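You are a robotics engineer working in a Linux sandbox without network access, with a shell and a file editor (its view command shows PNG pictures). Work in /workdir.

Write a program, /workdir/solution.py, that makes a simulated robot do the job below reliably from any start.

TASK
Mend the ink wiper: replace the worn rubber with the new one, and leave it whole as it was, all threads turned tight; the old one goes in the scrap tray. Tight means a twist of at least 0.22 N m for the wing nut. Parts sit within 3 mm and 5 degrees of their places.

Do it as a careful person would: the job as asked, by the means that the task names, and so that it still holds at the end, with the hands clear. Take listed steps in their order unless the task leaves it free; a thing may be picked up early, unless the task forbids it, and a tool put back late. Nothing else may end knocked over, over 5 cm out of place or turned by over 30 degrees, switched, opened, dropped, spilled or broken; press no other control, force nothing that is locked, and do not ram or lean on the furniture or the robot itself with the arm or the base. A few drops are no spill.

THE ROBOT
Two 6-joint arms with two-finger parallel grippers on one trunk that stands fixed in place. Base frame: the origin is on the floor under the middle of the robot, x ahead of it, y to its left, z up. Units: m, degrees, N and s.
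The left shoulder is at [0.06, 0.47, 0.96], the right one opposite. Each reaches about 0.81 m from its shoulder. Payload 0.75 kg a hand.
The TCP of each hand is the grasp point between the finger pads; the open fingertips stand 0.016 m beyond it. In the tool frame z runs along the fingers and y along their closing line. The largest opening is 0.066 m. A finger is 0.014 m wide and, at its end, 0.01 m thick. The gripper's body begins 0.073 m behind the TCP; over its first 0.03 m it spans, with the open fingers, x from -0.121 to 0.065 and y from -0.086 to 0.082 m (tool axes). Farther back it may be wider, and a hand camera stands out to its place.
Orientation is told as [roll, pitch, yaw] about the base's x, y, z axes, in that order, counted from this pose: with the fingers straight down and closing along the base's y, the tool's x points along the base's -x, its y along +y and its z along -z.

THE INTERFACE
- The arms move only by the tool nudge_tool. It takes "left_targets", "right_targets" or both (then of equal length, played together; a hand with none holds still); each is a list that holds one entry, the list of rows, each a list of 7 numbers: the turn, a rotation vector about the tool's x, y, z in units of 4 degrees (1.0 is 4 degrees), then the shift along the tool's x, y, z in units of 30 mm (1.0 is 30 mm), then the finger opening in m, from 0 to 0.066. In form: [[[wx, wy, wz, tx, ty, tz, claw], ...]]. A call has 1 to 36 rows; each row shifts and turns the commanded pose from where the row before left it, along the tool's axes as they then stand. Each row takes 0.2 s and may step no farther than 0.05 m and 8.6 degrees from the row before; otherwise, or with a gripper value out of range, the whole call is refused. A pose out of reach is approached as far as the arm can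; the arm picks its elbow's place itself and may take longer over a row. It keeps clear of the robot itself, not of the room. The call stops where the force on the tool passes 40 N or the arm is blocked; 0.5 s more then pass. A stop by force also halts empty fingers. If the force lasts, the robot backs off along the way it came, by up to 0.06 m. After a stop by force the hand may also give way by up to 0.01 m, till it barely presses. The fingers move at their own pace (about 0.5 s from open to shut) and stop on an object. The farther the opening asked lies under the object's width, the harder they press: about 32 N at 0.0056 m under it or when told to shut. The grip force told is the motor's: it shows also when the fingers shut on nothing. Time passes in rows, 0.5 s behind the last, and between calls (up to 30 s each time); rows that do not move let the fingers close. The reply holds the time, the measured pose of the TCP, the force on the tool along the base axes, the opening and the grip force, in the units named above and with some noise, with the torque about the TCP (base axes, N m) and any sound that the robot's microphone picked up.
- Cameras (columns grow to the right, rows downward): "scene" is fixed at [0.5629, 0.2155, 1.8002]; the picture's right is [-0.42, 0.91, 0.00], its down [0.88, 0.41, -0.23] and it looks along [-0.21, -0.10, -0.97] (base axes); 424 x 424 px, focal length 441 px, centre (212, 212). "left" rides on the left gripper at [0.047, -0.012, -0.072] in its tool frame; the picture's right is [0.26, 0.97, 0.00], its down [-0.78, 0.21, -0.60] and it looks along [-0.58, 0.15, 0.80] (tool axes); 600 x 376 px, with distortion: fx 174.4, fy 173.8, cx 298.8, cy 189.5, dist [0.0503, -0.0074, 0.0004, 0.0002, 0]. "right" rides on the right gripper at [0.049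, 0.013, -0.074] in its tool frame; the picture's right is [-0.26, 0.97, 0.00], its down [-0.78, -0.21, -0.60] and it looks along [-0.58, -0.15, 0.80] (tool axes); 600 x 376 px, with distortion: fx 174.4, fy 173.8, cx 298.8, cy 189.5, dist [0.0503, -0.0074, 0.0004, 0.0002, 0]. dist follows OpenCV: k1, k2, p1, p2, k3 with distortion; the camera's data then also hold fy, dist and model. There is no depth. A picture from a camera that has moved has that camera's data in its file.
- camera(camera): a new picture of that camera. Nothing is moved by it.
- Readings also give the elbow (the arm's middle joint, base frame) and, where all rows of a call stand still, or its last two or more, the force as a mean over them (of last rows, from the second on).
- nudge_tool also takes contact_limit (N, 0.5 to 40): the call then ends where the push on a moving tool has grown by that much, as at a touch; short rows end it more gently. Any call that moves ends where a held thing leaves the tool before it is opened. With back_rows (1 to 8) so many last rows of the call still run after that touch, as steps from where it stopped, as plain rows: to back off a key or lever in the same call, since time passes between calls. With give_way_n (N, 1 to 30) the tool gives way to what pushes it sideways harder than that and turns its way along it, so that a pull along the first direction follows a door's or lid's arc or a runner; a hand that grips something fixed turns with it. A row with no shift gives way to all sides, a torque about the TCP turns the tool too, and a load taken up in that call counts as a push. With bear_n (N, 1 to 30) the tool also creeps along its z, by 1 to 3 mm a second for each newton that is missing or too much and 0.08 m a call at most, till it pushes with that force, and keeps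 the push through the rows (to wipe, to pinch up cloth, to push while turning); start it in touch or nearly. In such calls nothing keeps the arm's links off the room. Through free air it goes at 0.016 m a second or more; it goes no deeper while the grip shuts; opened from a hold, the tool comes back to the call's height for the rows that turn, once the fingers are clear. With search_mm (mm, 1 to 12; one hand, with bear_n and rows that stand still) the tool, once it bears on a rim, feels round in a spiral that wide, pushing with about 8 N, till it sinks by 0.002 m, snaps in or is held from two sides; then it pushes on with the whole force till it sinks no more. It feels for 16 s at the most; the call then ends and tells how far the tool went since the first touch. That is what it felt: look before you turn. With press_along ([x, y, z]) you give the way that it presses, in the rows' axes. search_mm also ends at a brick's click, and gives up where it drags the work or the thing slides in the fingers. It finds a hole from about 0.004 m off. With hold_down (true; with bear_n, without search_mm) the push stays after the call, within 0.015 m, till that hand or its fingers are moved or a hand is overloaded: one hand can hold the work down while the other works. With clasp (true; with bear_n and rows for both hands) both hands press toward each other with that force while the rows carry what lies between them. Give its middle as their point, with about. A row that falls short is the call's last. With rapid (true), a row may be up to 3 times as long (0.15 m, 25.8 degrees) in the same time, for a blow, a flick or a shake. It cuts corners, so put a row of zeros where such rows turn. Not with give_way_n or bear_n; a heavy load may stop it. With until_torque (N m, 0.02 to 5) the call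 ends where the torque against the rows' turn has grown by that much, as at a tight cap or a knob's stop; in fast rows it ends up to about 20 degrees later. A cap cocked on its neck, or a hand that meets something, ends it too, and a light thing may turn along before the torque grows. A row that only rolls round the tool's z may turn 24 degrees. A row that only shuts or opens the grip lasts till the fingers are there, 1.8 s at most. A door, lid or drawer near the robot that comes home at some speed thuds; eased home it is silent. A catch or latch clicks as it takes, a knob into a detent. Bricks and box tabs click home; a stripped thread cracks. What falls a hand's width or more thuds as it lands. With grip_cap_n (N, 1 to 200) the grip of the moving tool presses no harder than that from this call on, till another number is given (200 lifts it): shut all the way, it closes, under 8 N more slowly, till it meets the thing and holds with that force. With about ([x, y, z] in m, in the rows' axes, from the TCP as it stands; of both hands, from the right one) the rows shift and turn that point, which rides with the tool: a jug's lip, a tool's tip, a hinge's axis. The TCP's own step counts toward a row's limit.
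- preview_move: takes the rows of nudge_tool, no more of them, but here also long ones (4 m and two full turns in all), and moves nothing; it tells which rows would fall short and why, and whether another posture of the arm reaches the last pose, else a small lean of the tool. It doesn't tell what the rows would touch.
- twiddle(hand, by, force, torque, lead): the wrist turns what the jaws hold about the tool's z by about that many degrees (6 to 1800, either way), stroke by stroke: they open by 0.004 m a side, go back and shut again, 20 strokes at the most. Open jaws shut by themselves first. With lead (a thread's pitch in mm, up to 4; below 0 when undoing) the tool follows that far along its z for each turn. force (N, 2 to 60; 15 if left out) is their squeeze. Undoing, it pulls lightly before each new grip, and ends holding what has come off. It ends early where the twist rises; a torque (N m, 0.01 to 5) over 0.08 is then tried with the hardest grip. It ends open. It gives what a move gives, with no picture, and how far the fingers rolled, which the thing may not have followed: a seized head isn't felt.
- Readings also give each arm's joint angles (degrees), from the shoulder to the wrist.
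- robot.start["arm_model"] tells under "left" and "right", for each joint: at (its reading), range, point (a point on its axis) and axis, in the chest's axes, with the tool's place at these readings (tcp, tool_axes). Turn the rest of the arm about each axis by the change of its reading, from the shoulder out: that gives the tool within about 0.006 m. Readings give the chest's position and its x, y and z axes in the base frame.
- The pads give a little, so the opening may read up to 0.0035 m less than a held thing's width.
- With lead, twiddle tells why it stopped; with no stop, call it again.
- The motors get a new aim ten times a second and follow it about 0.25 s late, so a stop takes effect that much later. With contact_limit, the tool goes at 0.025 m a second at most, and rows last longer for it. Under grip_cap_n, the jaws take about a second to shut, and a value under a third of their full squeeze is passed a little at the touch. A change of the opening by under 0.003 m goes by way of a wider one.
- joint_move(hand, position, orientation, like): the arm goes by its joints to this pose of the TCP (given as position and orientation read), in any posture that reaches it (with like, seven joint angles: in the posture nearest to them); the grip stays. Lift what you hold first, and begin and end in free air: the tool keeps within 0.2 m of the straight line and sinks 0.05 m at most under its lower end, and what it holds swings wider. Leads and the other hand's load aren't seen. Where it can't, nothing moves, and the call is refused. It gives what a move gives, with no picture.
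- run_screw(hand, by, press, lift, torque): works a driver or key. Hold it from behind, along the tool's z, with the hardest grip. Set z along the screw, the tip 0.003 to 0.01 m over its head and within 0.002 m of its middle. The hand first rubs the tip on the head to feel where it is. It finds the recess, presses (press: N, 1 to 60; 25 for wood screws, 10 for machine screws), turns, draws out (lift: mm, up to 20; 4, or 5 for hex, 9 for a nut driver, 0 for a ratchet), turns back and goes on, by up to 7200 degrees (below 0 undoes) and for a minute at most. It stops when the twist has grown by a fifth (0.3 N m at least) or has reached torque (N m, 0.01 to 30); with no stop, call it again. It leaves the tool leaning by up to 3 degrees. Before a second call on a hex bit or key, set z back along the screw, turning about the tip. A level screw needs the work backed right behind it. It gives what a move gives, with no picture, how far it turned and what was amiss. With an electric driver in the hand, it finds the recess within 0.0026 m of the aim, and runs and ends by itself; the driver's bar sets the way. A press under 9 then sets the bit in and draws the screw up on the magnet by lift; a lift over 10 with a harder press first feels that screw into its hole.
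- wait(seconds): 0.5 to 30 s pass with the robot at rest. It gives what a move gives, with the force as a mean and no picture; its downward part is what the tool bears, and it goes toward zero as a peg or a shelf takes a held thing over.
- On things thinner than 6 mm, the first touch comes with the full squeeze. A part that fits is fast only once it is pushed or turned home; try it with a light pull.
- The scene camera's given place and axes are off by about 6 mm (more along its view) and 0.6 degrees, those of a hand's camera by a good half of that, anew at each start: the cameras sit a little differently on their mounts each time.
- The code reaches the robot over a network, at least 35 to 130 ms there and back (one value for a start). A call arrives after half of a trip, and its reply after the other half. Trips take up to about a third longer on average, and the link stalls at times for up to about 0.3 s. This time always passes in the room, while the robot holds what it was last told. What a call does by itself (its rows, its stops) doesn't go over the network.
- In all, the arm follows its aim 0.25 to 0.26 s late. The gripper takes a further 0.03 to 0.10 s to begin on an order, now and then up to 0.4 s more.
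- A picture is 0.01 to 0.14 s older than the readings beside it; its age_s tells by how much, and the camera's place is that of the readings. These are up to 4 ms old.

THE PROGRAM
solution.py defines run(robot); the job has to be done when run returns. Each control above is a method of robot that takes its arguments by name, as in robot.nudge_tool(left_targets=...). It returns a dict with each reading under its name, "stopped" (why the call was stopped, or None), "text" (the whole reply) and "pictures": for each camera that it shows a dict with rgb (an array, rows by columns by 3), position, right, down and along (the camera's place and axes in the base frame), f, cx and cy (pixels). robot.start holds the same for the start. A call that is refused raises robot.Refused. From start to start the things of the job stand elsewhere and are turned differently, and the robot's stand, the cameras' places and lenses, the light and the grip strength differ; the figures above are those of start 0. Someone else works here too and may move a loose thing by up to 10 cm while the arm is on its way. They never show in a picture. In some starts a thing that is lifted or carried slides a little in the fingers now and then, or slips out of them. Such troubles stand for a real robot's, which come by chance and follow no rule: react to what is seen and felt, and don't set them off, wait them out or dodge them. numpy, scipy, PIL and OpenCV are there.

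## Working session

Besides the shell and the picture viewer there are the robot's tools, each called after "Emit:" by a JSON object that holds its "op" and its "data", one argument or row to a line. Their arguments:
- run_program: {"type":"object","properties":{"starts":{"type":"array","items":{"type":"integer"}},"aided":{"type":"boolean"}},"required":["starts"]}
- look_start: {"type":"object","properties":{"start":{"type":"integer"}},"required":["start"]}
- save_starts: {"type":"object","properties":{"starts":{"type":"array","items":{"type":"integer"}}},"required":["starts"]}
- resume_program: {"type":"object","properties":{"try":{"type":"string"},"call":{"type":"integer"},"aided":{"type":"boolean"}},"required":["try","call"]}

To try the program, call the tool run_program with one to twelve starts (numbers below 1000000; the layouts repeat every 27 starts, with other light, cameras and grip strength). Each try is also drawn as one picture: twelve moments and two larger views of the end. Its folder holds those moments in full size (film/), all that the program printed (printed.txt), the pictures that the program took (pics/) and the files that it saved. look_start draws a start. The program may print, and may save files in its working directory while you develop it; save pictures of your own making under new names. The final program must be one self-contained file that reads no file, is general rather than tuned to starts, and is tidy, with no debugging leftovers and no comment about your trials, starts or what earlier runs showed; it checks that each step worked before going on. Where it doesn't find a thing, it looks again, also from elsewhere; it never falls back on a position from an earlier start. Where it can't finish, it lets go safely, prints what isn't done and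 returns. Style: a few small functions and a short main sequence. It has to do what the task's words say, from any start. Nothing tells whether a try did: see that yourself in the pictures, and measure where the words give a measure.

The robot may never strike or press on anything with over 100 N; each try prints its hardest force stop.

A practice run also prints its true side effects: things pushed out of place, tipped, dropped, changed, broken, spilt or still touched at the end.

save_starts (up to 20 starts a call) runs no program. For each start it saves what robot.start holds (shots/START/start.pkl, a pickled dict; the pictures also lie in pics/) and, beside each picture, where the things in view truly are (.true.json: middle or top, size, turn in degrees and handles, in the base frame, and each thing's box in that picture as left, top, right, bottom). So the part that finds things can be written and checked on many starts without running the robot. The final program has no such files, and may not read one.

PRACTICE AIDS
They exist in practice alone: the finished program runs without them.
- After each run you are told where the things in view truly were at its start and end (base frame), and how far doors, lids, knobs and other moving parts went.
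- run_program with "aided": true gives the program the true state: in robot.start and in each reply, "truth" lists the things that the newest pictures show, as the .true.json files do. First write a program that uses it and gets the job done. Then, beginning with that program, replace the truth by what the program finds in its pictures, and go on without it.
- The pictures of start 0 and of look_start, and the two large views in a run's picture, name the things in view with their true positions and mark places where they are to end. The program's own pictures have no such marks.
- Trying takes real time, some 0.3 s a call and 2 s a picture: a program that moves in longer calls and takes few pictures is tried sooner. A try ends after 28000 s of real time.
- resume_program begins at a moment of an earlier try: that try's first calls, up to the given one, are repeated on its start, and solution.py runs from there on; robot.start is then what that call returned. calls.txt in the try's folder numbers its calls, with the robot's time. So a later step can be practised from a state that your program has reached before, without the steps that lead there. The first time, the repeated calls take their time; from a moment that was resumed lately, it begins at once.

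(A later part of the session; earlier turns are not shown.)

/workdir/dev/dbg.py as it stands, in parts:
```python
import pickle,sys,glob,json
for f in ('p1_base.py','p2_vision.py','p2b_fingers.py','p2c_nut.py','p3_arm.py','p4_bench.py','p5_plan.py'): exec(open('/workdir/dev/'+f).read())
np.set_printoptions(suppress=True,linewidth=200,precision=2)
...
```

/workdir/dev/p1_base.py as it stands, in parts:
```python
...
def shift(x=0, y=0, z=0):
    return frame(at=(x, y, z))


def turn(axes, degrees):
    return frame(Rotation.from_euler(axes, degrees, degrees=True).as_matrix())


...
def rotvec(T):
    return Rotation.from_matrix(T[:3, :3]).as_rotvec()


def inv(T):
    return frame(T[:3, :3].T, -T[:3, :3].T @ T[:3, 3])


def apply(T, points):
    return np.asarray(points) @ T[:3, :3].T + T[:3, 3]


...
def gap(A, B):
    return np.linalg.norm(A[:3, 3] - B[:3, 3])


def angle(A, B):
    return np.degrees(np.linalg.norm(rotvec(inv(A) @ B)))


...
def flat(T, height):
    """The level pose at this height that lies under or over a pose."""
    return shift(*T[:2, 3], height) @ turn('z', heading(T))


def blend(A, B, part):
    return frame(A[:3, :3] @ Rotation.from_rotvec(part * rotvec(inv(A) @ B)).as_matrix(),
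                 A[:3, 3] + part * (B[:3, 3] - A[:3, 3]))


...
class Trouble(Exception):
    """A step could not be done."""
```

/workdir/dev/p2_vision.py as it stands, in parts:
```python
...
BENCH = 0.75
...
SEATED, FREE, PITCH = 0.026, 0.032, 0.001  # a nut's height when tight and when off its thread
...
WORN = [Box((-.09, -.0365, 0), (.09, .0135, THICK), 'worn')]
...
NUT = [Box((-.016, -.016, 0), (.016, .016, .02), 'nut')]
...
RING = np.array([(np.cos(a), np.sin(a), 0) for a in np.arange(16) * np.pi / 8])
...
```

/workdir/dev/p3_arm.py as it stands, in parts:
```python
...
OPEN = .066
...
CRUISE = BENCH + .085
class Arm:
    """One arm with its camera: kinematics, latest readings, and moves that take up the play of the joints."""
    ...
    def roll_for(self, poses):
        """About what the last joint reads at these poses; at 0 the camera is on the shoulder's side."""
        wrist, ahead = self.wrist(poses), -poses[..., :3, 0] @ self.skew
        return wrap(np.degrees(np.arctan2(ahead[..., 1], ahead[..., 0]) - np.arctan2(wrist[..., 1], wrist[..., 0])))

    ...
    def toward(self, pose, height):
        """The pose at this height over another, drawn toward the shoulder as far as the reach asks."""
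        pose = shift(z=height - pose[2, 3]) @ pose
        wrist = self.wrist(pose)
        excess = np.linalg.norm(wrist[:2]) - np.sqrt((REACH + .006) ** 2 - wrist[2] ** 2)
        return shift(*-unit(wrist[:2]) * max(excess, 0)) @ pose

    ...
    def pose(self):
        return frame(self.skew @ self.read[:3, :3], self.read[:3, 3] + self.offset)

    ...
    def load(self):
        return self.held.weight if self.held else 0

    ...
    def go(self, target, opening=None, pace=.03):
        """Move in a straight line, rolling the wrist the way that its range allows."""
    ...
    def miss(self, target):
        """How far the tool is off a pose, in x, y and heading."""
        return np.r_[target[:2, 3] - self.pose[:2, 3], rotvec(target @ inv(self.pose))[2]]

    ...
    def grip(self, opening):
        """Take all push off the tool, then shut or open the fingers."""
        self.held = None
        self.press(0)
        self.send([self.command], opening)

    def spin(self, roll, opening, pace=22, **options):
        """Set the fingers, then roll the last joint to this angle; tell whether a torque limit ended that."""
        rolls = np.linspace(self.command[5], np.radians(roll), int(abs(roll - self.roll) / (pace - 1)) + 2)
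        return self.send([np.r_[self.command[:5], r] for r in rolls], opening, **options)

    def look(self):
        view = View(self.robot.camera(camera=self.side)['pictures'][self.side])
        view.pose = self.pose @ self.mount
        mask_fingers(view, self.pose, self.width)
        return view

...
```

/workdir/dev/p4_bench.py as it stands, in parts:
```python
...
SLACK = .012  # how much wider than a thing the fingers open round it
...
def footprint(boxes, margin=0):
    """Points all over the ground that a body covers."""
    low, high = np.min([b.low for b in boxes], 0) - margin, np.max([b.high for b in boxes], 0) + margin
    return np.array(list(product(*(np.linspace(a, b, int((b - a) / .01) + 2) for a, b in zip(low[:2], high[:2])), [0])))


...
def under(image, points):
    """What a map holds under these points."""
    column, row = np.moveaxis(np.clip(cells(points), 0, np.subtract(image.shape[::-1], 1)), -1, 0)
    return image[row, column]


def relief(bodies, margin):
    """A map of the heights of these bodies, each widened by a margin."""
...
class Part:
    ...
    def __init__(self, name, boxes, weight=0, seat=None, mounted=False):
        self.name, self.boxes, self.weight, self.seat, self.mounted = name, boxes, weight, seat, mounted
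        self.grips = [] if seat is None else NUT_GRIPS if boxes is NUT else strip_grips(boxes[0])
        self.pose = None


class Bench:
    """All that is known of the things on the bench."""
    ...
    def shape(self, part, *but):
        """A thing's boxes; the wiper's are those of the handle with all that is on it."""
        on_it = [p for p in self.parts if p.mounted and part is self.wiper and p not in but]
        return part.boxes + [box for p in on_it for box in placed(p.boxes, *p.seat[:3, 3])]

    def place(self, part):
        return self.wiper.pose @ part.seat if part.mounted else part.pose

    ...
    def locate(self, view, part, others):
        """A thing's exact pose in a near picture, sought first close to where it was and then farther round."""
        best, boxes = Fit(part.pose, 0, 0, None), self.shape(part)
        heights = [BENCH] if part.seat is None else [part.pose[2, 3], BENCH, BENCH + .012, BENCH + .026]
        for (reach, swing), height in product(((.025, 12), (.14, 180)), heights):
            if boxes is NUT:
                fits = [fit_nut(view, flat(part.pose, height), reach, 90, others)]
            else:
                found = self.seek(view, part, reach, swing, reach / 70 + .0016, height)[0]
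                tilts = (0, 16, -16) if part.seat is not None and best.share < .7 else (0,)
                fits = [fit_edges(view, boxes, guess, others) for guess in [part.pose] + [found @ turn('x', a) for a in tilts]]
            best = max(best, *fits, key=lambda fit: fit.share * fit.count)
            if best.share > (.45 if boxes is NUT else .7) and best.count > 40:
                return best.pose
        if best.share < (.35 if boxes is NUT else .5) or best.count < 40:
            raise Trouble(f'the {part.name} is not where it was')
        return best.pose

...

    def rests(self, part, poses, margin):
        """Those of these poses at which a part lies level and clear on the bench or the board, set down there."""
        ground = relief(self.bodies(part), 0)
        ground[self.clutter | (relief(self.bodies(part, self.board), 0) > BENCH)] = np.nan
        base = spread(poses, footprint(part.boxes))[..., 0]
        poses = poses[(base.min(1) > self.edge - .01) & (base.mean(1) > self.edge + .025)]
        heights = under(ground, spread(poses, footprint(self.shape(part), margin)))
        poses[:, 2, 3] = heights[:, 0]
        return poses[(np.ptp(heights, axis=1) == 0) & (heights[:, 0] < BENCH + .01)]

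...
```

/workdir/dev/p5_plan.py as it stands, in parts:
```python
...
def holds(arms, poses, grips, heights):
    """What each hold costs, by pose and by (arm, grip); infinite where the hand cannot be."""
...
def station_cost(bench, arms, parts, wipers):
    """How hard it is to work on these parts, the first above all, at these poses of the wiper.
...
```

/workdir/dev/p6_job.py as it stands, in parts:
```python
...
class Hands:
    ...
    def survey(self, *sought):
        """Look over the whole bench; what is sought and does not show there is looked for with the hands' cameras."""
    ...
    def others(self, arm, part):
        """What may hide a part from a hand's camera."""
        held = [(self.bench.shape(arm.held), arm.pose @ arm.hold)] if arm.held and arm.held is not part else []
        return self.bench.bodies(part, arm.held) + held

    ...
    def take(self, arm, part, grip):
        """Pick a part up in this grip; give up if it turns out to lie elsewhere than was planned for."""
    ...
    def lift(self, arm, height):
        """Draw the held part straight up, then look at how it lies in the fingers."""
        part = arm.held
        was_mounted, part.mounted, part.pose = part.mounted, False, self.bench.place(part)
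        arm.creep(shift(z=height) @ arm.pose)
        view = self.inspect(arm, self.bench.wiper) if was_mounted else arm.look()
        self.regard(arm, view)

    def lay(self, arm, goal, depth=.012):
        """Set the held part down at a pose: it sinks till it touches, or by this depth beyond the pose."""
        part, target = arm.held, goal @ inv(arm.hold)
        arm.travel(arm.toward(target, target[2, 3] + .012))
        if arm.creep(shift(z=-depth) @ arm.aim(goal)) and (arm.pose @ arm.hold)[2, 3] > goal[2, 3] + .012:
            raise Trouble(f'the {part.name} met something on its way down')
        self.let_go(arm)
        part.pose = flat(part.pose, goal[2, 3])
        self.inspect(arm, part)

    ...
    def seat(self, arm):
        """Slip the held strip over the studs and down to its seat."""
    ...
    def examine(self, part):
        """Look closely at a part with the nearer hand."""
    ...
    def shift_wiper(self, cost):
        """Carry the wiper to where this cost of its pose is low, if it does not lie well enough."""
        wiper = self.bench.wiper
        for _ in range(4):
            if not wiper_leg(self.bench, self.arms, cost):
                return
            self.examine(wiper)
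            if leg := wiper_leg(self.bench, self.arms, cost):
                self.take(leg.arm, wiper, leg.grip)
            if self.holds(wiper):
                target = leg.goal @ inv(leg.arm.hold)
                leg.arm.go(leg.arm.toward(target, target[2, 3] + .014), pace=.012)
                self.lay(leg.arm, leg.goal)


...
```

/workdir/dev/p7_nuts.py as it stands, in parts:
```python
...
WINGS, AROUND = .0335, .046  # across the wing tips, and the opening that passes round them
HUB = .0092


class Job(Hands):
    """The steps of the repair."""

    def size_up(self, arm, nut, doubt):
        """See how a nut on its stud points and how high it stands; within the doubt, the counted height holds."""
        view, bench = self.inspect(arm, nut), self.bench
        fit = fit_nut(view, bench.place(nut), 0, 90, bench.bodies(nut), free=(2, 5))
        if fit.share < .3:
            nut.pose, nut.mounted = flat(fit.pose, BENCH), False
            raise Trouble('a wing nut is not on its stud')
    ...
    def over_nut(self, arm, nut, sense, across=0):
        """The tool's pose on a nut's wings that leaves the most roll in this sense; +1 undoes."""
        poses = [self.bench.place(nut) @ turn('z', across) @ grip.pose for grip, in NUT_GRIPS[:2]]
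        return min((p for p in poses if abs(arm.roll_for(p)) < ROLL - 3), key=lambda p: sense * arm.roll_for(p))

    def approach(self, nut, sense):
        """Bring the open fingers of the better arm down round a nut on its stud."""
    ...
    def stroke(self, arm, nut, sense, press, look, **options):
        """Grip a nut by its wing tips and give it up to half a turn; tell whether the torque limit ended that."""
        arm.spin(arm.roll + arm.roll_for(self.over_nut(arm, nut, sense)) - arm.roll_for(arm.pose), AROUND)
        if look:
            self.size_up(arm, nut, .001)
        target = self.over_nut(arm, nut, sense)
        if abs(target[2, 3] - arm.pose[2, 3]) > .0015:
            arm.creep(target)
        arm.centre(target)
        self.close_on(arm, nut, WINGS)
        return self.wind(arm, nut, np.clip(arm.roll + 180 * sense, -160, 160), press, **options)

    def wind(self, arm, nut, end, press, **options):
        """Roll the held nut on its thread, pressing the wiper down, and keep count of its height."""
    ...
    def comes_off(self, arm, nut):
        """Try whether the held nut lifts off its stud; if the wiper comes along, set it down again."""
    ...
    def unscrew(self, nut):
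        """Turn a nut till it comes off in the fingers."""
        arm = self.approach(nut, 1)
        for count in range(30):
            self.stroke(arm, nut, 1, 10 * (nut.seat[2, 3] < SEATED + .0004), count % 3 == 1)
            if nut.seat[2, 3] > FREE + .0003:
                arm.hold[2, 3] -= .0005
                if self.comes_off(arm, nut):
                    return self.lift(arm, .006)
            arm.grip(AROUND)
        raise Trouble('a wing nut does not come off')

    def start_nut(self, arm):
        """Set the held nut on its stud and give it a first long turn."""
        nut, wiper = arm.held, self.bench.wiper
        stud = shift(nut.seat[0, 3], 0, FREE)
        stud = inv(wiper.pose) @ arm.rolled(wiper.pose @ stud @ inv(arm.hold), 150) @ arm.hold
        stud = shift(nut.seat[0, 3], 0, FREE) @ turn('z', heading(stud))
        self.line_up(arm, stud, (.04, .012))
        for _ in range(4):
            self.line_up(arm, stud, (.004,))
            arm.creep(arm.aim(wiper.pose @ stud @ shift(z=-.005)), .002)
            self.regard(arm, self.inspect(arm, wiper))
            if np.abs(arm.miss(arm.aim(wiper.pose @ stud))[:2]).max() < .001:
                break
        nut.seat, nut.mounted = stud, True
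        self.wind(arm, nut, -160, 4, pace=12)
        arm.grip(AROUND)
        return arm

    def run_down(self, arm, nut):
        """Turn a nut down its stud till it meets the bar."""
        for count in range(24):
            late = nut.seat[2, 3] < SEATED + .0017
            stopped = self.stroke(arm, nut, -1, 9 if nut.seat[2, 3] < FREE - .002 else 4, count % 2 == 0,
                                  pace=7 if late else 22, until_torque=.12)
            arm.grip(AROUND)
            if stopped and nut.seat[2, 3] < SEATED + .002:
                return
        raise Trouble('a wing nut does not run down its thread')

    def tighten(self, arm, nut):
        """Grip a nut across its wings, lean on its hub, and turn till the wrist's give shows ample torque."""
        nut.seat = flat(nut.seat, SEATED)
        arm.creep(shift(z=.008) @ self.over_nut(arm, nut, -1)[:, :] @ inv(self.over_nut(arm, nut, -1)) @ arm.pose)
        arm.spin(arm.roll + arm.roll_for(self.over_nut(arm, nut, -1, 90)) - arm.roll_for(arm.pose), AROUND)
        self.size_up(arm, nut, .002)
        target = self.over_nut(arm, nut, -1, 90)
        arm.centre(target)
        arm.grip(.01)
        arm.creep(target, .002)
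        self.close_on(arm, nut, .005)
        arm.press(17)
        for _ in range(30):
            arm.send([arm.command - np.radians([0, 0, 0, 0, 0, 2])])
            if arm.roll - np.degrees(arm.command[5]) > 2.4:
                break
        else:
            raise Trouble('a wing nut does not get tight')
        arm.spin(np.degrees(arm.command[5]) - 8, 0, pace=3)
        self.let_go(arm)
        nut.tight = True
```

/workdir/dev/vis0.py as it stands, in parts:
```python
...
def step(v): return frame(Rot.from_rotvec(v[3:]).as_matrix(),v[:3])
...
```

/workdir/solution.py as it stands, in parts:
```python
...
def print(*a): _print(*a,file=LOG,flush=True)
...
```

```bash
cd /workdir/dev; cat > sub.py <<'E'
def sub(f,*pairs):
    s=open(f).read()
    for a,b in pairs:
        assert s.count(a)>=1,(f,a)
        s=s.replace(a,b)
    open(f,'w').write(s)
def between(f,a,b,new):
    s=open(f).read(); i=s.index(a); j=s.index(b,i) if b else len(s)
    open(f,'w').write(s[:i]+new+s[j:])
E
python - <<'E'
from sub import *
sub('p7_nuts.py',
("        arm.creep(shift(z=.008) @ self.over_nut(arm, nut, -1)[:, :] @ inv(self.over_nut(arm, nut, -1)) @ arm.pose)\n","        arm.creep(shift(z=.008) @ arm.pose)\n"),
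("""            self.stroke(arm, nut, 1, 10 * (nut.seat[2, 3] < SEATED + .0004), count % 3 == 1)
            if nut.seat[2, 3] > FREE + .0003:
                arm.hold[2, 3] -= .0005
                if self.comes_off(arm, nut):
                    return self.lift(arm, .006)
""","""            height = nut.seat[2, 3]
            self.stroke(arm, nut, 1, 10 * (height < SEATED + .0004), count % 3 == 1 or height > FREE - .0012)
            if (nut.seat[2, 3] > FREE + .0003 or count > 15) and self.comes_off(arm, nut):
                return self.lift(arm, .006)
"""),
("""        self.wind(arm, nut, -160, 4, pace=12)
        arm.grip(AROUND)
        return arm
""","""        self.wind(arm, nut, -160, 4, pace=12)
        self.let_go(arm)
"""),
("""            if stopped and nut.seat[2, 3] < SEATED + .002:
                return
""","""            if stopped and nut.seat[2, 3] < SEATED + .002:
                return
            if count > 5 and nut.seat[2, 3] > FREE - .0016:
                break
"""),
("HUB = .0092\n",""),
("        arm.spin(arm.roll + arm.roll_for(self.over_nut(arm, nut, sense)) - arm.roll_for(arm.pose), AROUND)","        arm.face(self.over_nut(arm, nut, sense), AROUND)"),
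("        arm.spin(arm.roll + arm.roll_for(self.over_nut(arm, nut, -1, 90)) - arm.roll_for(arm.pose), AROUND)","        arm.face(self.over_nut(arm, nut, -1, 90), AROUND)"),
('''class Job(Hands):
    """The steps of the repair."""''','''class Threads(Hands):
    """The hands' work on the wing nuts."""'''),
("        nut.tight = True\n","        nut.tight = True\n"))
sub('p3_arm.py',("    def look(self):",'''    def face(self, target, opening):
        """Roll the last joint till the tool is turned like this pose."""
        self.spin(self.roll + self.roll_for(target) - self.roll_for(self.pose), opening)

    def look(self):'''))
sub('p4_bench.py',("        self.pose = None\n","        self.pose, self.tight = None, False\n"),
("""        heights = [BENCH] if part.seat is None else [part.pose[2, 3], BENCH, BENCH + .012, BENCH + .026]
""","""        heights = [BENCH] if part.seat is None else [part.pose[2, 3], BENCH, BENCH + .008, BENCH + .018, BENCH + .027]
"""),
("""                fits = [fit_nut(view, flat(part.pose, height), reach, 90, others)]
""","""                fit = fit_nut(view, flat(part.pose, height), reach, 90, others)
                fits = [fit] if np.abs(under(relief(others, 0), apply(fit.pose, RING * .008)) - height).min() < .003 else []
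"""),
("            best = max(best, *fits, key","            best = max([best, *fits], key"),
("    def rests(self",'''    def apart(self, part, margin):
        """Whether a part lies off the wiper by this margin."""
        ground = relief([(self.shape(self.wiper, part), self.wiper.pose)], margin)
        return not part.mounted and under(ground, apply(part.pose, footprint(part.boxes))).max() == BENCH

    def scrapped(self):
        """Whether the worn rubber lies within the tray's walls."""
        points = apply(inv(self.tray.pose) @ self.worn.pose, footprint(WORN))
        return not self.worn.mounted and (np.abs(points) < (.117, .057, .02)).all()

    def rests(self'''))
sub('p4_bench.py',("""        points = apply(inv(self.tray.pose) @ self.worn.pose, footprint(WORN))
        return not self.worn.mounted and (np.abs(points)""","""        points = apply(inv(self.tray.pose) @ self.place(self.worn), footprint(WORN))
        return (np.abs(points)"""))
sub('p6_job.py',("""                target = leg.goal @ inv(leg.arm.hold)
                leg.arm.go(leg.arm.toward(target, target[2, 3] + .014), pace=.012)
""","""                way = np.array([blend(wiper.pose, leg.goal, k / 8) for k in range(1, 8)])
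                if len(self.bench.rests(wiper, way, 0)) == len(way):
                    leg.arm.go(shift(z=.012) @ leg.goal @ inv(leg.arm.hold), pace=.012)
"""),("    def lay(self, arm, goal, depth=.012):\n        \"\"\"Set the held part down at a pose: it sinks till it touches, or by this depth beyond the pose.\"\"\"",
"    def lay(self, arm, goal):\n        \"\"\"Set the held part down at a pose, by touch.\"\"\""),("shift(z=-depth)","shift(z=-.012)"))
E
cat > p8_main.py <<'E'
# ---------------------------------------------------------------- the repair


class Job(Threads):
    """The steps of the repair; each may be begun again after a mishap."""

    def bring(self, part, done, park=False):
        """Move a part toward its end, or with park out of the way, leg by leg till it is seen to be done."""
        for _ in range(8):
            if not self.holds(part):
                self.examine(part)
                if done():
                    return
                leg = next_leg(self.bench, self.arms, part, park)
                self.take(leg.arm, part, leg.grip)
            if self.holds(part):
                leg = next_leg(self.bench, self.arms, part, park)
                if not leg.last:
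                    self.lay(leg.arm, leg.goal)
                else:
                    (self.scrap if part is self.bench.worn else self.start_nut if part.boxes is NUT else self.seat)(leg.arm)
                if not self.holds(part) and done():
                    return
        raise Trouble(f'the {part.name} does not get to its place')

    def put_by(self, part):
        if part.boxes is NUT and part.mounted:
            self.unscrew(part)
        self.bring(part, lambda: self.bench.apart(part, .02 if part is self.bench.new else .004), park=True)

    def throw_out(self, part):
        self.bring(part, self.bench.scrapped)

    def fit(self, part):
        self.bring(part, lambda: part.mounted)

    def fasten(self, nut):
        if nut.mounted and nut.seat[2, 3] > SEATED + .002:
            self.unscrew(nut)
        if not nut.mounted:
            self.fit(nut)
        arm = self.approach(nut, -1)
        self.run_down(arm, nut)
        self.tighten(arm, nut)

    def free_hands(self):
        """After a mishap, open the fingers unless they still carry something, and raise them."""
        for arm in self.arms:
            if arm.held and not arm.held.mounted:
                arm.held.pose = flat(arm.pose @ arm.hold, BENCH)
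            if not arm.held or arm.held.mounted or arm.width < .015:
                arm.grip(arm.opening or min(max(arm.width + SLACK, .02), OPEN))
            if arm.pose[2, 3] < CRUISE - .01:
                arm.creep(shift(z=.024) @ arm.pose, .004)
                arm.go(arm.toward(arm.pose, max(CRUISE, arm.pose[2, 3])), pace=.015)

    def set_down(self):
        """Lay down what a hand still carries."""
        if arm := self.holder:
            part = arm.held
            self.lay(arm, part.pose if part.seat is None else next_leg(self.bench, self.arms, part, True).goal)

    def persist(self, step, part, cost=None):
        """Do a step on a part after a fresh look and with the wiper at hand; after a mishap, begin it again."""
        for attempt in range(6):
            try:
                if attempt:
                    self.free_hands()
                    self.set_down()
                self.survey(self.bench.wiper, part)
                if cost:
                    self.shift_wiper(cost)
                return step(part)
            except (Trouble, self.robot.Refused) as trouble:
                print('Beginning again:', trouble)
        raise Trouble(f'the work on the {part.name} keeps failing')

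    def withdraw(self):
        """Let go of everything and take the hands away."""
        for action in (self.free_hands, self.set_down, self.free_hands, self.retire):
            try:
                action()
            except (Trouble, self.robot.Refused) as trouble:
                print('While withdrawing:', trouble)


def run(robot):
    job = Job(robot)
    bench, arms = job.bench, job.arms
    steps = [*((job.put_by, nut) for nut in bench.nuts), (job.put_by, bench.bar), (job.throw_out, bench.worn),
             (job.fit, bench.new), (job.fit, bench.bar), *((job.fasten, nut) for nut in bench.nuts)]
    try:
        job.survey(bench.wiper, bench.tray, bench.new)
        home = bench.wiper.pose
        if not bench.apart(bench.new, .02):
            job.persist(job.put_by, bench.new)
        while steps:
            parts = list(dict.fromkeys(part for _, part in steps))
            job.persist(*steps[0], lambda poses: station_cost(bench, arms, parts, poses))
            steps.pop(0)
        job.persist(job.examine, bench.wiper, lambda poses: np.array([200 * gap(p, home) + angle(p, home) / 4 for p in poses]))
        print('The wiper is mended.')
    except Trouble as trouble:
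        print(f'Stopped: {trouble}. Not done:', ', '.join(f'{step.__name__} {part.name}' for step, part in steps))
    job.withdraw()
E
cat > z_log.py <<'E'
# ---- development logging (not part of the final program)
import pickle, functools, time as _time, traceback
np.set_printoptions(suppress=True,linewidth=220,precision=1)
LOG=open('log.txt','w'); DEPTH=[0]; J=[None]; SHOTS=[]; CALLS=[0]; TRUTH={}; LAST=[None]
def six(T): return np.r_[T[:3,3]*1000,np.degrees(rotvec(T))].round(1)
def log(*a): LOG.write(f'{LAST[0]["t"] if LAST[0] else 0:5.0f} c{CALLS[0]:<4d}'+' '*DEPTH[0]+' '.join(map(str,a))+'\n'); LOG.flush()
def nm(x): return x.side if isinstance(x,Arm) else x.name+('' if x.boxes is not NUT else str(int(x.seat[0,3]>0))) if isinstance(x,Part) else f'g{x.cost:.1f}' if isinstance(x,Grip) else str(x) if isinstance(x,(int,float,bool)) else getattr(x,'__name__','')
def tpose(t):
    dy={'wiper handle':None,'worn rubber':.0115,'new rubber':.0115}.get(t['name'],0)
    return shift(*t['centre'])@turn('z',t['yaw'])@shift(y=dy or 0)
def trs(*names): return ' '.join(f"{t['name'].split()[0]}{(np.array(t['centre'])*1000).round(1)}y{t.get('yaw')}t{t.get('tilt')}" for n in names for t in TRUTH.get(n,[]))
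class Spy:
    def __init__(s,r): s.r=r; s.start=r.start; s.Refused=r.Refused
    def __getattr__(s,k):
        f=getattr(s.r,k)
        def g(**kw):
            CALLS[0]+=1; rep=f(**kw); LAST[0]=rep
            if rep.get('truth'):
                for n in {t['name'] for t in rep['truth']}: TRUTH[n]=[t for t in rep['truth'] if t['name']==n]
            if rep['stopped']: log('STOP',rep['stopped'][:110])
            for l in rep['text'].split('\n'):
                if 'sound' in l or 'heard' in l: log('SOUND',l[:100])
            return rep
        return g
def traced(cls,name,after=None,before=True):
    f=getattr(cls,name)
    @functools.wraps(f)
    def g(self,*a,**k):
        if before: log(name,*[nm(x) for x in a]); DEPTH[0]+=1
        try: r=f(self,*a,**k)
        except Trouble as e:
            if not getattr(e,'told',0): log('TROUBLE',e); e.told=1
            raise
        finally: DEPTH[0]-=before
        if after: log(name,'->',after(self,r,*a))
        return r
    setattr(cls,name,g)
for n in 'survey take lay scrap seat examine unscrew start_nut run_down tighten approach free_hands'.split(): traced(Job,n)
_persist=Job.persist
def persist(self,step,part,cost=None):
    try: pickle.dump((CALLS[0],self.bench,[{k:v for k,v in a.__dict__.items() if k not in('robot','reply')} for a in self.arms]),open(f'state{CALLS[0]}.pkl','wb'))
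    except Exception as e: log('nostate',e)
    log('=====',step.__name__,nm(part)); return _persist(self,step,part,cost)
Job.persist=persist
FIT=[None]
_fe,_fn=fit_edges,fit_nut
def fit_edges(*a,**k): f=_fe(*a,**k); FIT.append(f); return f
def fit_nut(*a,**k): f=_fn(*a,**k); FIT.append(f); return f
def best():
    fs=[f for f in FIT if f]; FIT.clear()
    if not fs: return ''
    f=max(fs,key=lambda f:f.share*f.count); return f's{f.share:.2f} n{f.count:.0f} k{len(fs)}'+('' if f.doubt is None else f' d{(f.doubt[:3]*1000).round(2).tolist()}')
_locate=Bench.locate
def locate(self,view,part,others):
    FIT.clear(); SHOTS[-1]['fits'].append(('locate',part.name,self.shape(part),part.pose,others,view.pose))
    try: p=_locate(self,view,part,others)
    except Trouble: log('locate failed',nm(part),best()); raise
    SHOTS[-1]['found'].append((self.shape(part),p,view.pose)); log('locate',nm(part),six(inv(part.pose)@p),best(),*([six(p)[[0,1,2,5]],trs(part.name)] if part is not self.wiper else [])); return p
Bench.locate=locate
_regard=Job.regard
def regard(self,arm,view):
    FIT.clear(); h=arm.hold; SHOTS[-1]['fits'].append(('regard',arm.held.name,self.bench.shape(arm.held),arm.pose@h,self.others(arm,arm.held),view.pose))
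    try: _regard(self,arm,view)
    finally:
        SHOTS[-1]['found'].append((self.bench.shape(arm.held),arm.pose@arm.hold,view.pose))
        log('regard',six(inv(h)@arm.hold),best(),'rel',six(inv(self.bench.wiper.pose)@arm.pose@arm.hold),'true',rel(arm.held))
Job.regard=regard
def rel(part):
    if 'wiper handle' not in TRUTH or part.name not in TRUTH: return ''
    w=TRUTH['wiper handle'][0]; W=shift(*w['centre'][:2],BENCH)@turn('z',w['yaw'])@shift(y=-.02375)
    return ' '.join(f"{six(inv(W)@tpose(t))[[0,1,2,5]]}t{t['tilt']}" for t in TRUTH[part.name])
traced(Job,'size_up',lambda s,r,arm,nut,d: f'{six(nut.seat)[[2,5]]} fit z {(FIT[-1].pose[2,3]-BENCH)*1000:.1f} s{FIT[-1].share:.2f} true {rel(nut)}',False)
traced(Job,'wind',lambda s,r,arm,nut,*a: f'{r} roll {arm.roll:.0f} z {nut.seat[2,3]*1000:.1f} w{arm.width*1000:.1f} T{arm.reply[arm.side+"_torque"][2]} F{arm.reply[arm.side+"_wrist_force"]}',False)
traced(Job,'close_on',lambda s,r,arm,*a: f'w{arm.width*1000:.1f}',False) if 0 else None
traced(Job,'comes_off',lambda s,r,arm,nut: f'{r} {six(inv(s.bench.wiper.pose)@nut.pose)} true {rel(nut)}',False)
traced(Job,'check_seat',lambda s,r,arm,p: f'{p.mounted} {six(inv(s.bench.wiper.pose)@p.pose)} true {rel(p)}',False)
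traced(Job,'let_go',lambda s,r,arm: '',False)
_let=Job.let_go
def let_go(self,arm):
    log('release lead',round(arm.roll-np.degrees(arm.command[5]),2),'T',arm.reply[arm.side+'_torque'][2],'F',arm.reply[arm.side+'_wrist_force'],'w',arm.width); _let.__wrapped__(self,arm)
Job.let_go=let_go
_close=Job.close_on
def close_on(self,arm,part,width):
    try: _close(self,arm,part,width)
    finally:
        if not (part.boxes is NUT and part.mounted and width>.01 and arm.held): log('closed',f'w{arm.width*1000:.1f}',six(inv(self.bench.place(part))@arm.pose)[:3])
Job.close_on=close_on
_creep=Arm.creep
def creep(self,target,pace=.003):
    z=self.pose[2,3]; r=_creep(self,target,pace); log('creep',f'{(z-BENCH)*1000:.1f}>{(self.pose[2,3]-BENCH)*1000:.1f} of {(target[2,3]-BENCH)*1000:.1f}','TOUCH' if r else '',(self.miss(target)*(1000,1000,57)).round(1),f'tilt{angle(flat(self.pose,0)@turn("x",180),flat(self.pose,0)@inv(flat(self.pose,0))@self.pose)-angle(flat(target,0)@turn("x",180),target):.1f}'); return r
Arm.creep=creep
_look=Arm.look
def look(self):
    v=_look(self); SHOTS.append(dict(call=CALLS[0],side=self.side,tool=self.pose,mount=self.mount,width=self.width,fits=[],found=[],truth=LAST[0].get('truth'))); return v
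Arm.look=look
traced(Arm,'calibrate',lambda s,r: f'{s.calibrated}',False)
_wl=wiper_leg
def wiper_leg(bench,arms,cost):
    r=_wl(bench,arms,cost)
    if r: log('wiper_leg',nm(r.arm),nm(r.grip),six(inv(bench.wiper.pose)@r.goal))
    return r
_nl=next_leg
def next_leg(bench,arms,part,park=False):
    r=_nl(bench,arms,part,park); log('leg',nm(r.arm),nm(r.grip),six(r.goal)[[0,1,2,5]],r.last); return r
_upd=Bench.update
def update(self,view,parts):
    old=[p.pose for p in parts]; m=_upd(self,view,parts)
    for p,o in zip(parts,old):
        if p.pose is not o: log('update',nm(p),six(p.pose)[[0,1,2,5]],trs(p.name))
    if m: log('missing',*map(nm,m))
    return m
Bench.update=update
_run=run
def run(robot):
    t=_time.time()
    try: _run(Spy(robot))
    except Exception: log(traceback.format_exc()); print(traceback.format_exc()[-600:])
    log('END real',round(_time.time()-t)); pickle.dump(SHOTS,open('shots.pkl','wb'))
E
cat > mkdev.sh <<'E'
#!/bin/bash
cd /workdir/dev; ./mk.sh p1_base.py p2_vision.py p2b_fingers.py p2c_nut.py p3_arm.py p4_bench.py p5_plan.py p6_job.py p7_nuts.py p8_main.py "$@"
E
chmod +x mkdev.sh; ./mkdev.sh z_log.py; python -m pyflakes ../solution.py 2>&1 | head; python - <<'E'
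import pickle
L=pickle.load(open('/workdir/dev/lay.pkl','rb'))
for s in (3,14): print({k:(v['centre'],v['yaw']) for k,v in L[s].items()})
E
```

```text
python3.13: No module named pyflakesTraceback (most recent call last):
  File "<stdin>", line 3, in <module>
KeyError: 'centre'
```

Emit:
{"op": "run_program", "data": {
  "starts": [3,0],
  "aided": true
}}

```text
start 3: the program crashed; ended at 9 s after 3 calls; force stops 0; side effects: none; picture: runs/016_start3/film.png
truly, at the start (base frame, m): wiper handle middle [0.406, 0.033, 0.767], turned -75.0 degrees; new rubber middle [0.418, 0.33, 0.772], turned -117.0 degrees; clamp bar middle [0.383, 0.027, 0.772], turned -75.0 degrees; wing nut middle [0.369, 0.08, 0.785], turned -75.0 degrees; wing nut middle [0.397, -0.026, 0.785], turned -75.0 degrees; worn rubber middle [0.372, 0.024, 0.764], turned -75.0 degrees; tray top [0.43, -0.169, 0.754], turned -77.0 degrees; spares board middle [0.405, 0.332, 0.759], turned -85.0 degrees; scrap tray middle [0.43, -0.169, 0.765], turned -77.0 degrees; foam offcut middle [0.635, 0.344, 0.752]; flowered cloth middle [0.643, 0.411, 0.753]; cloth scrap middle [0.526, 0.508, 0.751]; rubber band middle [0.458, -0.331, 0.751], turned -90.0 degrees
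truly, at the end (base frame, m): wiper handle middle [0.406, 0.033, 0.767], turned -75.0 degrees; new rubber middle [0.418, 0.33, 0.772], turned -117.0 degrees; clamp bar middle [0.383, 0.027, 0.772], turned -75.0 degrees; wing nut middle [0.369, 0.08, 0.785], turned -75.0 degrees; wing nut middle [0.397, -0.026, 0.785], turned -75.0 degrees; worn rubber middle [0.372, 0.024, 0.764], turned -75.0 degrees; tray top [0.43, -0.169, 0.754], turned -77.0 degrees; cardboard sheet middle [0.375, -0.49, 0.752], turned -90.0 degrees; masking tape wad middle [0.432, -0.465, 0.758], turned -115.0 degrees; bottle cap middle [0.554, -0.503, 0.89], turned -162.0 degrees; rubber band middle [0.486, -0.513, 0.752], turned -90.0 degrees; masking tape wad middle [0.494, -0.529, 0.759], turned -138.0 degrees; cardboard disc middle [0.483, -0.46, 0.751], turned -90.0 degrees; rubber band middle [0.495, -0.517, 0.751], turned -90.0 degrees; spares board middle [0.405, 0.332, 0.759], turned -85.0 degrees; ink bottle middle [0.554, -0.503, 0.822], turned -162.0 degrees
Traceback (most recent call last):
  File "solution.py", line 1626, in run
    try: _run(Spy(robot))
         ~~~~^^^^^^^^^^^^
  File "solution.py", line 1496, in run
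    job.survey(bench.wiper, bench.tray, bench.new)
    ~~~~~~~~~~^^^^^^^^^^^^^^^^^^^^^^^^^^^^^^^^^^^^
  File "solution.py", line 1540, in g
    try: r=f(self,*a,**k)
           ~^^^^^^^^^^^^^
  File "solution.py", line 1057, in survey
    missing = bench.update(view, [part for part in bench.parts if not part.mounted and not self.holds(part)])
  File "solution.py", line 1619, in update
    if p.pose is not o: log('update',nm(p),six(p.pose)[[0,1,2,5]],trs(p.name))
                        ~~~^^^^^^^^^^^^^^^^^^^^^^^^^^^^^^^^^^^^^^^^^^^^^^^^^^^
  File "solution.py", line 1516, in log
    def log(*a): LOG.write(f'{LAST[0]["t"] if LAST[0] else 0:5.0f} c{CALLS[0]:<4d}'+' '*DEPTH[0]+' '.join(map(str,a))+'\n'); LOG.flush()
                              ~~~~~~~^^^^^
KeyError: 't'

During handling of the above exception, another exception occurred:

Traceback (most recent call last):
  File "solution.py", line 1627, in run
    except Exception: log(traceback.format_exc()); print(traceback.format_exc()[-600:])
                      ~~~^^^^^^^^^^^^^^^^^^^^^^^^
  File "solution.py", line 1516, in log
    def log(*a): LOG.write(f'{LAST[0]["t"] if LAST[0] else 0:5.0f} c{CALLS[0]:<4d}'+' '*DEPTH[0]+' '.join(map(str,a))+'\n'); LOG.flush()
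                              ~~~~~~~^^^^^
KeyError: 't'

start 0: the program crashed; ended at 9 s after 3 calls; force stops 0; side effects: none; picture: runs/016_start0/film.png
truly, at the start (base frame, m): wiper handle middle [0.492, 0.048, 0.767], turned -92.0 degrees; new rubber middle [0.415, 0.43, 0.771], turned -156.0 degrees; clamp bar middle [0.469, 0.049, 0.772], turned -92.0 degrees; wing nut middle [0.471, 0.104, 0.785], turned -92.0 degrees; wing nut middle [0.467, -0.006, 0.785], turned -92.0 degrees; worn rubber middle [0.458, 0.05, 0.764], turned -92.0 degrees; tray top [0.466, -0.15, 0.754], turned -83.0 degrees; scrap tray middle [0.466, -0.15, 0.765], turned -83.0 degrees; spares board middle [0.417, 0.368, 0.759], turned -93.0 degrees
truly, at the end (base frame, m): wiper handle middle [0.492, 0.048, 0.767], turned -92.0 degrees; new rubber middle [0.415, 0.43, 0.771], turned -156.0 degrees; clamp bar middle [0.469, 0.049, 0.772], turned -92.0 degrees; wing nut middle [0.471, 0.104, 0.785], turned -92.0 degrees; wing nut middle [0.467, -0.006, 0.785], turned -92.0 degrees; worn rubber middle [0.458, 0.05, 0.764], turned -92.0 degrees; tray top [0.466, -0.15, 0.754], turned -83.0 degrees; cardboard sheet middle [0.425, -0.49, 0.752], turned -90.0 degrees; spares board middle [0.417, 0.368, 0.759], turned -93.0 degrees; masking tape wad middle [0.482, -0.465, 0.758], turned -115.0 degrees; bottle cap middle [0.604, -0.503, 0.89], turned -162.0 degrees; rubber band middle [0.536, -0.513, 0.752], turned -90.0 degrees; masking tape wad middle [0.544, -0.529, 0.759], turned -138.0 degrees; cardboard disc middle [0.533, -0.46, 0.751], turned -90.0 degrees; rubber band middle [0.538, -0.399, 0.751], turned -90.0 degrees; ink bottle middle [0.604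, -0.503, 0.822], turned -162.0 degrees
Traceback (most recent call last):
  File "solution.py", line 1626, in run
    try: _run(Spy(robot))
         ~~~~^^^^^^^^^^^^
  File "solution.py", line 1496, in run
    job.survey(bench.wiper, bench.tray, bench.new)
    ~~~~~~~~~~^^^^^^^^^^^^^^^^^^^^^^^^^^^^^^^^^^^^
  File "solution.py", line 1540, in g
    try: r=f(self,*a,**k)
           ~^^^^^^^^^^^^^
  File "solution.py", line 1057, in survey
    missing = bench.update(view, [part for part in bench.parts if not part.mounted and not self.holds(part)])
  File "solution.py", line 1619, in update
    if p.pose is not o: log('update',nm(p),six(p.pose)[[0,1,2,5]],trs(p.name))
                        ~~~^^^^^^^^^^^^^^^^^^^^^^^^^^^^^^^^^^^^^^^^^^^^^^^^^^^
  File "solution.py", line 1516, in log
    def log(*a): LOG.write(f'{LAST[0]["t"] if LAST[0] else 0:5.0f} c{CALLS[0]:<4d}'+' '*DEPTH[0]+' '.join(map(str,a))+'\n'); LOG.flush()
                              ~~~~~~~^^^^^
KeyError: 't'

During handling of the above exception, another exception occurred:

Traceback (most recent call last):
  File "solution.py", line 1627, in run
    except Exception: log(traceback.format_exc()); print(traceback.format_exc()[-600:])
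                      ~~~^^^^^^^^^^^^^^^^^^^^^^^^
  File "solution.py", line 1516, in log
    def log(*a): LOG.write(f'{LAST[0]["t"] if LAST[0] else 0:5.0f} c{CALLS[0]:<4d}'+' '*DEPTH[0]+' '.join(map(str,a))+'\n'); LOG.flush()
                              ~~~~~~~^^^^^
KeyError: 't'
```

```bash
cd /workdir/dev; python - <<'E'
from sub import *
sub('z_log.py',("rep=f(**kw); LAST[0]=rep","rep=f(**kw); LAST[0]=rep; CLOCK[0]=rep.get('t',CLOCK[0])"),('{LAST[0]["t"] if LAST[0] else 0:5.0f}','{CLOCK[0]:4.0f}'),("LAST=[None]","LAST=[None]; CLOCK=[0]"),
("if rep['stopped']:","if rep.get('stopped'):"),("rep['text'].split","rep.get('text','').split"),("print(traceback.format_exc()[-600:])","print('crashed')"))
E
./mkdev.sh z_log.py; cat > lint.py <<'E'
import ast,sys,builtins
src=open('/workdir/solution.py').read(); t=ast.parse(src)
names=set(dir(builtins))
for n in ast.walk(t):
    if isinstance(n,(ast.FunctionDef,ast.ClassDef)): names.add(n.name)
    elif isinstance(n,ast.Name) and isinstance(n.ctx,ast.Store): names.add(n.id)
    elif isinstance(n,ast.arg): names.add(n.arg)
    elif isinstance(n,ast.alias): names.add(n.asname or n.name)
    elif isinstance(n,ast.ExceptHandler) and n.name: names.add(n.name)
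used={n.id for n in ast.walk(t) if isinstance(n,ast.Name) and isinstance(n.ctx,ast.Load)}|{n.attr for n in ast.walk(t) if isinstance(n,ast.Attribute)}
print('undefined',{n.id for n in ast.walk(t) if isinstance(n,ast.Name) and n.id not in names})
print('unused',[n.name for n in ast.walk(t) if isinstance(n,ast.FunctionDef) and n.name not in used and n.name[:2]!='__'],[x.id for n in t.body if isinstance(n,ast.Assign) for x in ast.walk(n) if isinstance(x,ast.Name) and isinstance(x.ctx,ast.Store) and x.id not in used])
E
python lint.py
```

```text
undefined set()
unused [] ['J']
```

Emit:
{"op": "run_program", "data": {
  "starts": [3,0],
  "aided": true
}}

```text
start 3: the program crashed; ended at 235 s after 188 calls; force stops 0; side effects: none; picture: runs/017_start3/film.png
truly, at the start (base frame, m): wiper handle middle [0.406, 0.033, 0.767], turned -75.0 degrees; new rubber middle [0.418, 0.33, 0.772], turned -117.0 degrees; clamp bar middle [0.383, 0.027, 0.772], turned -75.0 degrees; wing nut middle [0.369, 0.08, 0.785], turned -75.0 degrees; wing nut middle [0.397, -0.026, 0.785], turned -75.0 degrees; worn rubber middle [0.372, 0.024, 0.764], turned -75.0 degrees; tray top [0.43, -0.169, 0.754], turned -77.0 degrees; spares board middle [0.405, 0.332, 0.759], turned -85.0 degrees; scrap tray middle [0.43, -0.169, 0.765], turned -77.0 degrees; foam offcut middle [0.635, 0.344, 0.752]; flowered cloth middle [0.643, 0.411, 0.753]; cloth scrap middle [0.526, 0.508, 0.751]; rubber band middle [0.458, -0.331, 0.751], turned -90.0 degrees
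truly, at the end (base frame, m): wiper handle middle [0.423, 0.054, 0.767], turned -49.0 degrees; new rubber middle [0.418, 0.33, 0.772], turned -117.0 degrees; clamp bar middle [0.406, 0.038, 0.772], turned -49.0 degrees; wing nut middle [0.449, 0.196, 0.759], turned -1.0 degrees; wing nut middle [0.442, -0.003, 0.785], turned -49.0 degrees; worn rubber middle [0.397, 0.031, 0.764], turned -49.0 degrees; tray top [0.43, -0.169, 0.754], turned -77.0 degrees; spares board middle [0.405, 0.332, 0.759], turned -85.0 degrees; foam offcut middle [0.635, 0.344, 0.752]; flowered cloth middle [0.643, 0.411, 0.753]; cardboard sheet middle [0.375, -0.49, 0.752], turned -90.0 degrees; masking tape wad middle [0.432, -0.465, 0.758], turned -115.0 degrees; bottle cap middle [0.554, -0.503, 0.89], turned -162.0 degrees; cloth scrap middle [0.526, 0.508, 0.751]; rubber band middle [0.486, -0.513, 0.752], turned -90.0 degrees; masking tape wad middle [0.494, -0.529, 0.759], turned -138.0 degrees
crashed
Traceback (most recent call last):
  File "solution.py", line 1628, in run
    log('END real',round(_time.time()-t)); pickle.dump(SHOTS,open('shots.pkl','wb'))
                                           ~~~~~~~~~~~^^^^^^^^^^^^^^^^^^^^^^^^^^^^^^
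_pickle.PicklingError: Can't pickle <class '<run_path>.Box'>: import of module '<run_path>' failed

start 0: the program crashed; ended at 305 s after 249 calls; force stops 0; side effects: none; picture: runs/017_start0/film.png
truly, at the start (base frame, m): wiper handle middle [0.492, 0.048, 0.767], turned -92.0 degrees; new rubber middle [0.415, 0.43, 0.771], turned -156.0 degrees; clamp bar middle [0.469, 0.049, 0.772], turned -92.0 degrees; wing nut middle [0.471, 0.104, 0.785], turned -92.0 degrees; wing nut middle [0.467, -0.006, 0.785], turned -92.0 degrees; worn rubber middle [0.458, 0.05, 0.764], turned -92.0 degrees; tray top [0.466, -0.15, 0.754], turned -83.0 degrees; scrap tray middle [0.466, -0.15, 0.765], turned -83.0 degrees; spares board middle [0.417, 0.368, 0.759], turned -93.0 degrees
truly, at the end (base frame, m): wiper handle middle [0.403, -0.009, 0.767], turned -87.0 degrees; new rubber middle [0.415, 0.43, 0.771], turned -156.0 degrees; clamp bar middle [0.38, -0.01, 0.772], turned -87.0 degrees; wing nut middle [0.381, 0.215, 0.759], turned -1.0 degrees; wing nut middle [0.382, -0.065, 0.785], turned -87.0 degrees; worn rubber middle [0.368, -0.011, 0.764], turned -87.0 degrees; tray top [0.466, -0.15, 0.754], turned -83.0 degrees; spares board middle [0.417, 0.368, 0.759], turned -93.0 degrees; cardboard sheet middle [0.425, -0.49, 0.752], turned -90.0 degrees; foam offcut middle [0.685, 0.344, 0.752]; masking tape wad middle [0.482, -0.465, 0.758], turned -115.0 degrees; flowered cloth middle [0.693, 0.411, 0.753]; cloth scrap middle [0.576, 0.508, 0.751]; bottle cap middle [0.604, -0.503, 0.89], turned -162.0 degrees; scrap tray middle [0.466, -0.15, 0.765], turned -83.0 degrees; rubber band middle [0.536, -0.513, 0.752], turned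 -90.0 degrees
Beginning again: the wiper is not where it was
crashed
Traceback (most recent call last):
  File "solution.py", line 1628, in run
    log('END real',round(_time.time()-t)); pickle.dump(SHOTS,open('shots.pkl','wb'))
                                           ~~~~~~~~~~~^^^^^^^^^^^^^^^^^^^^^^^^^^^^^^
_pickle.PicklingError: Can't pickle <class '<run_path>.Box'>: import of module '<run_path>' failed
```

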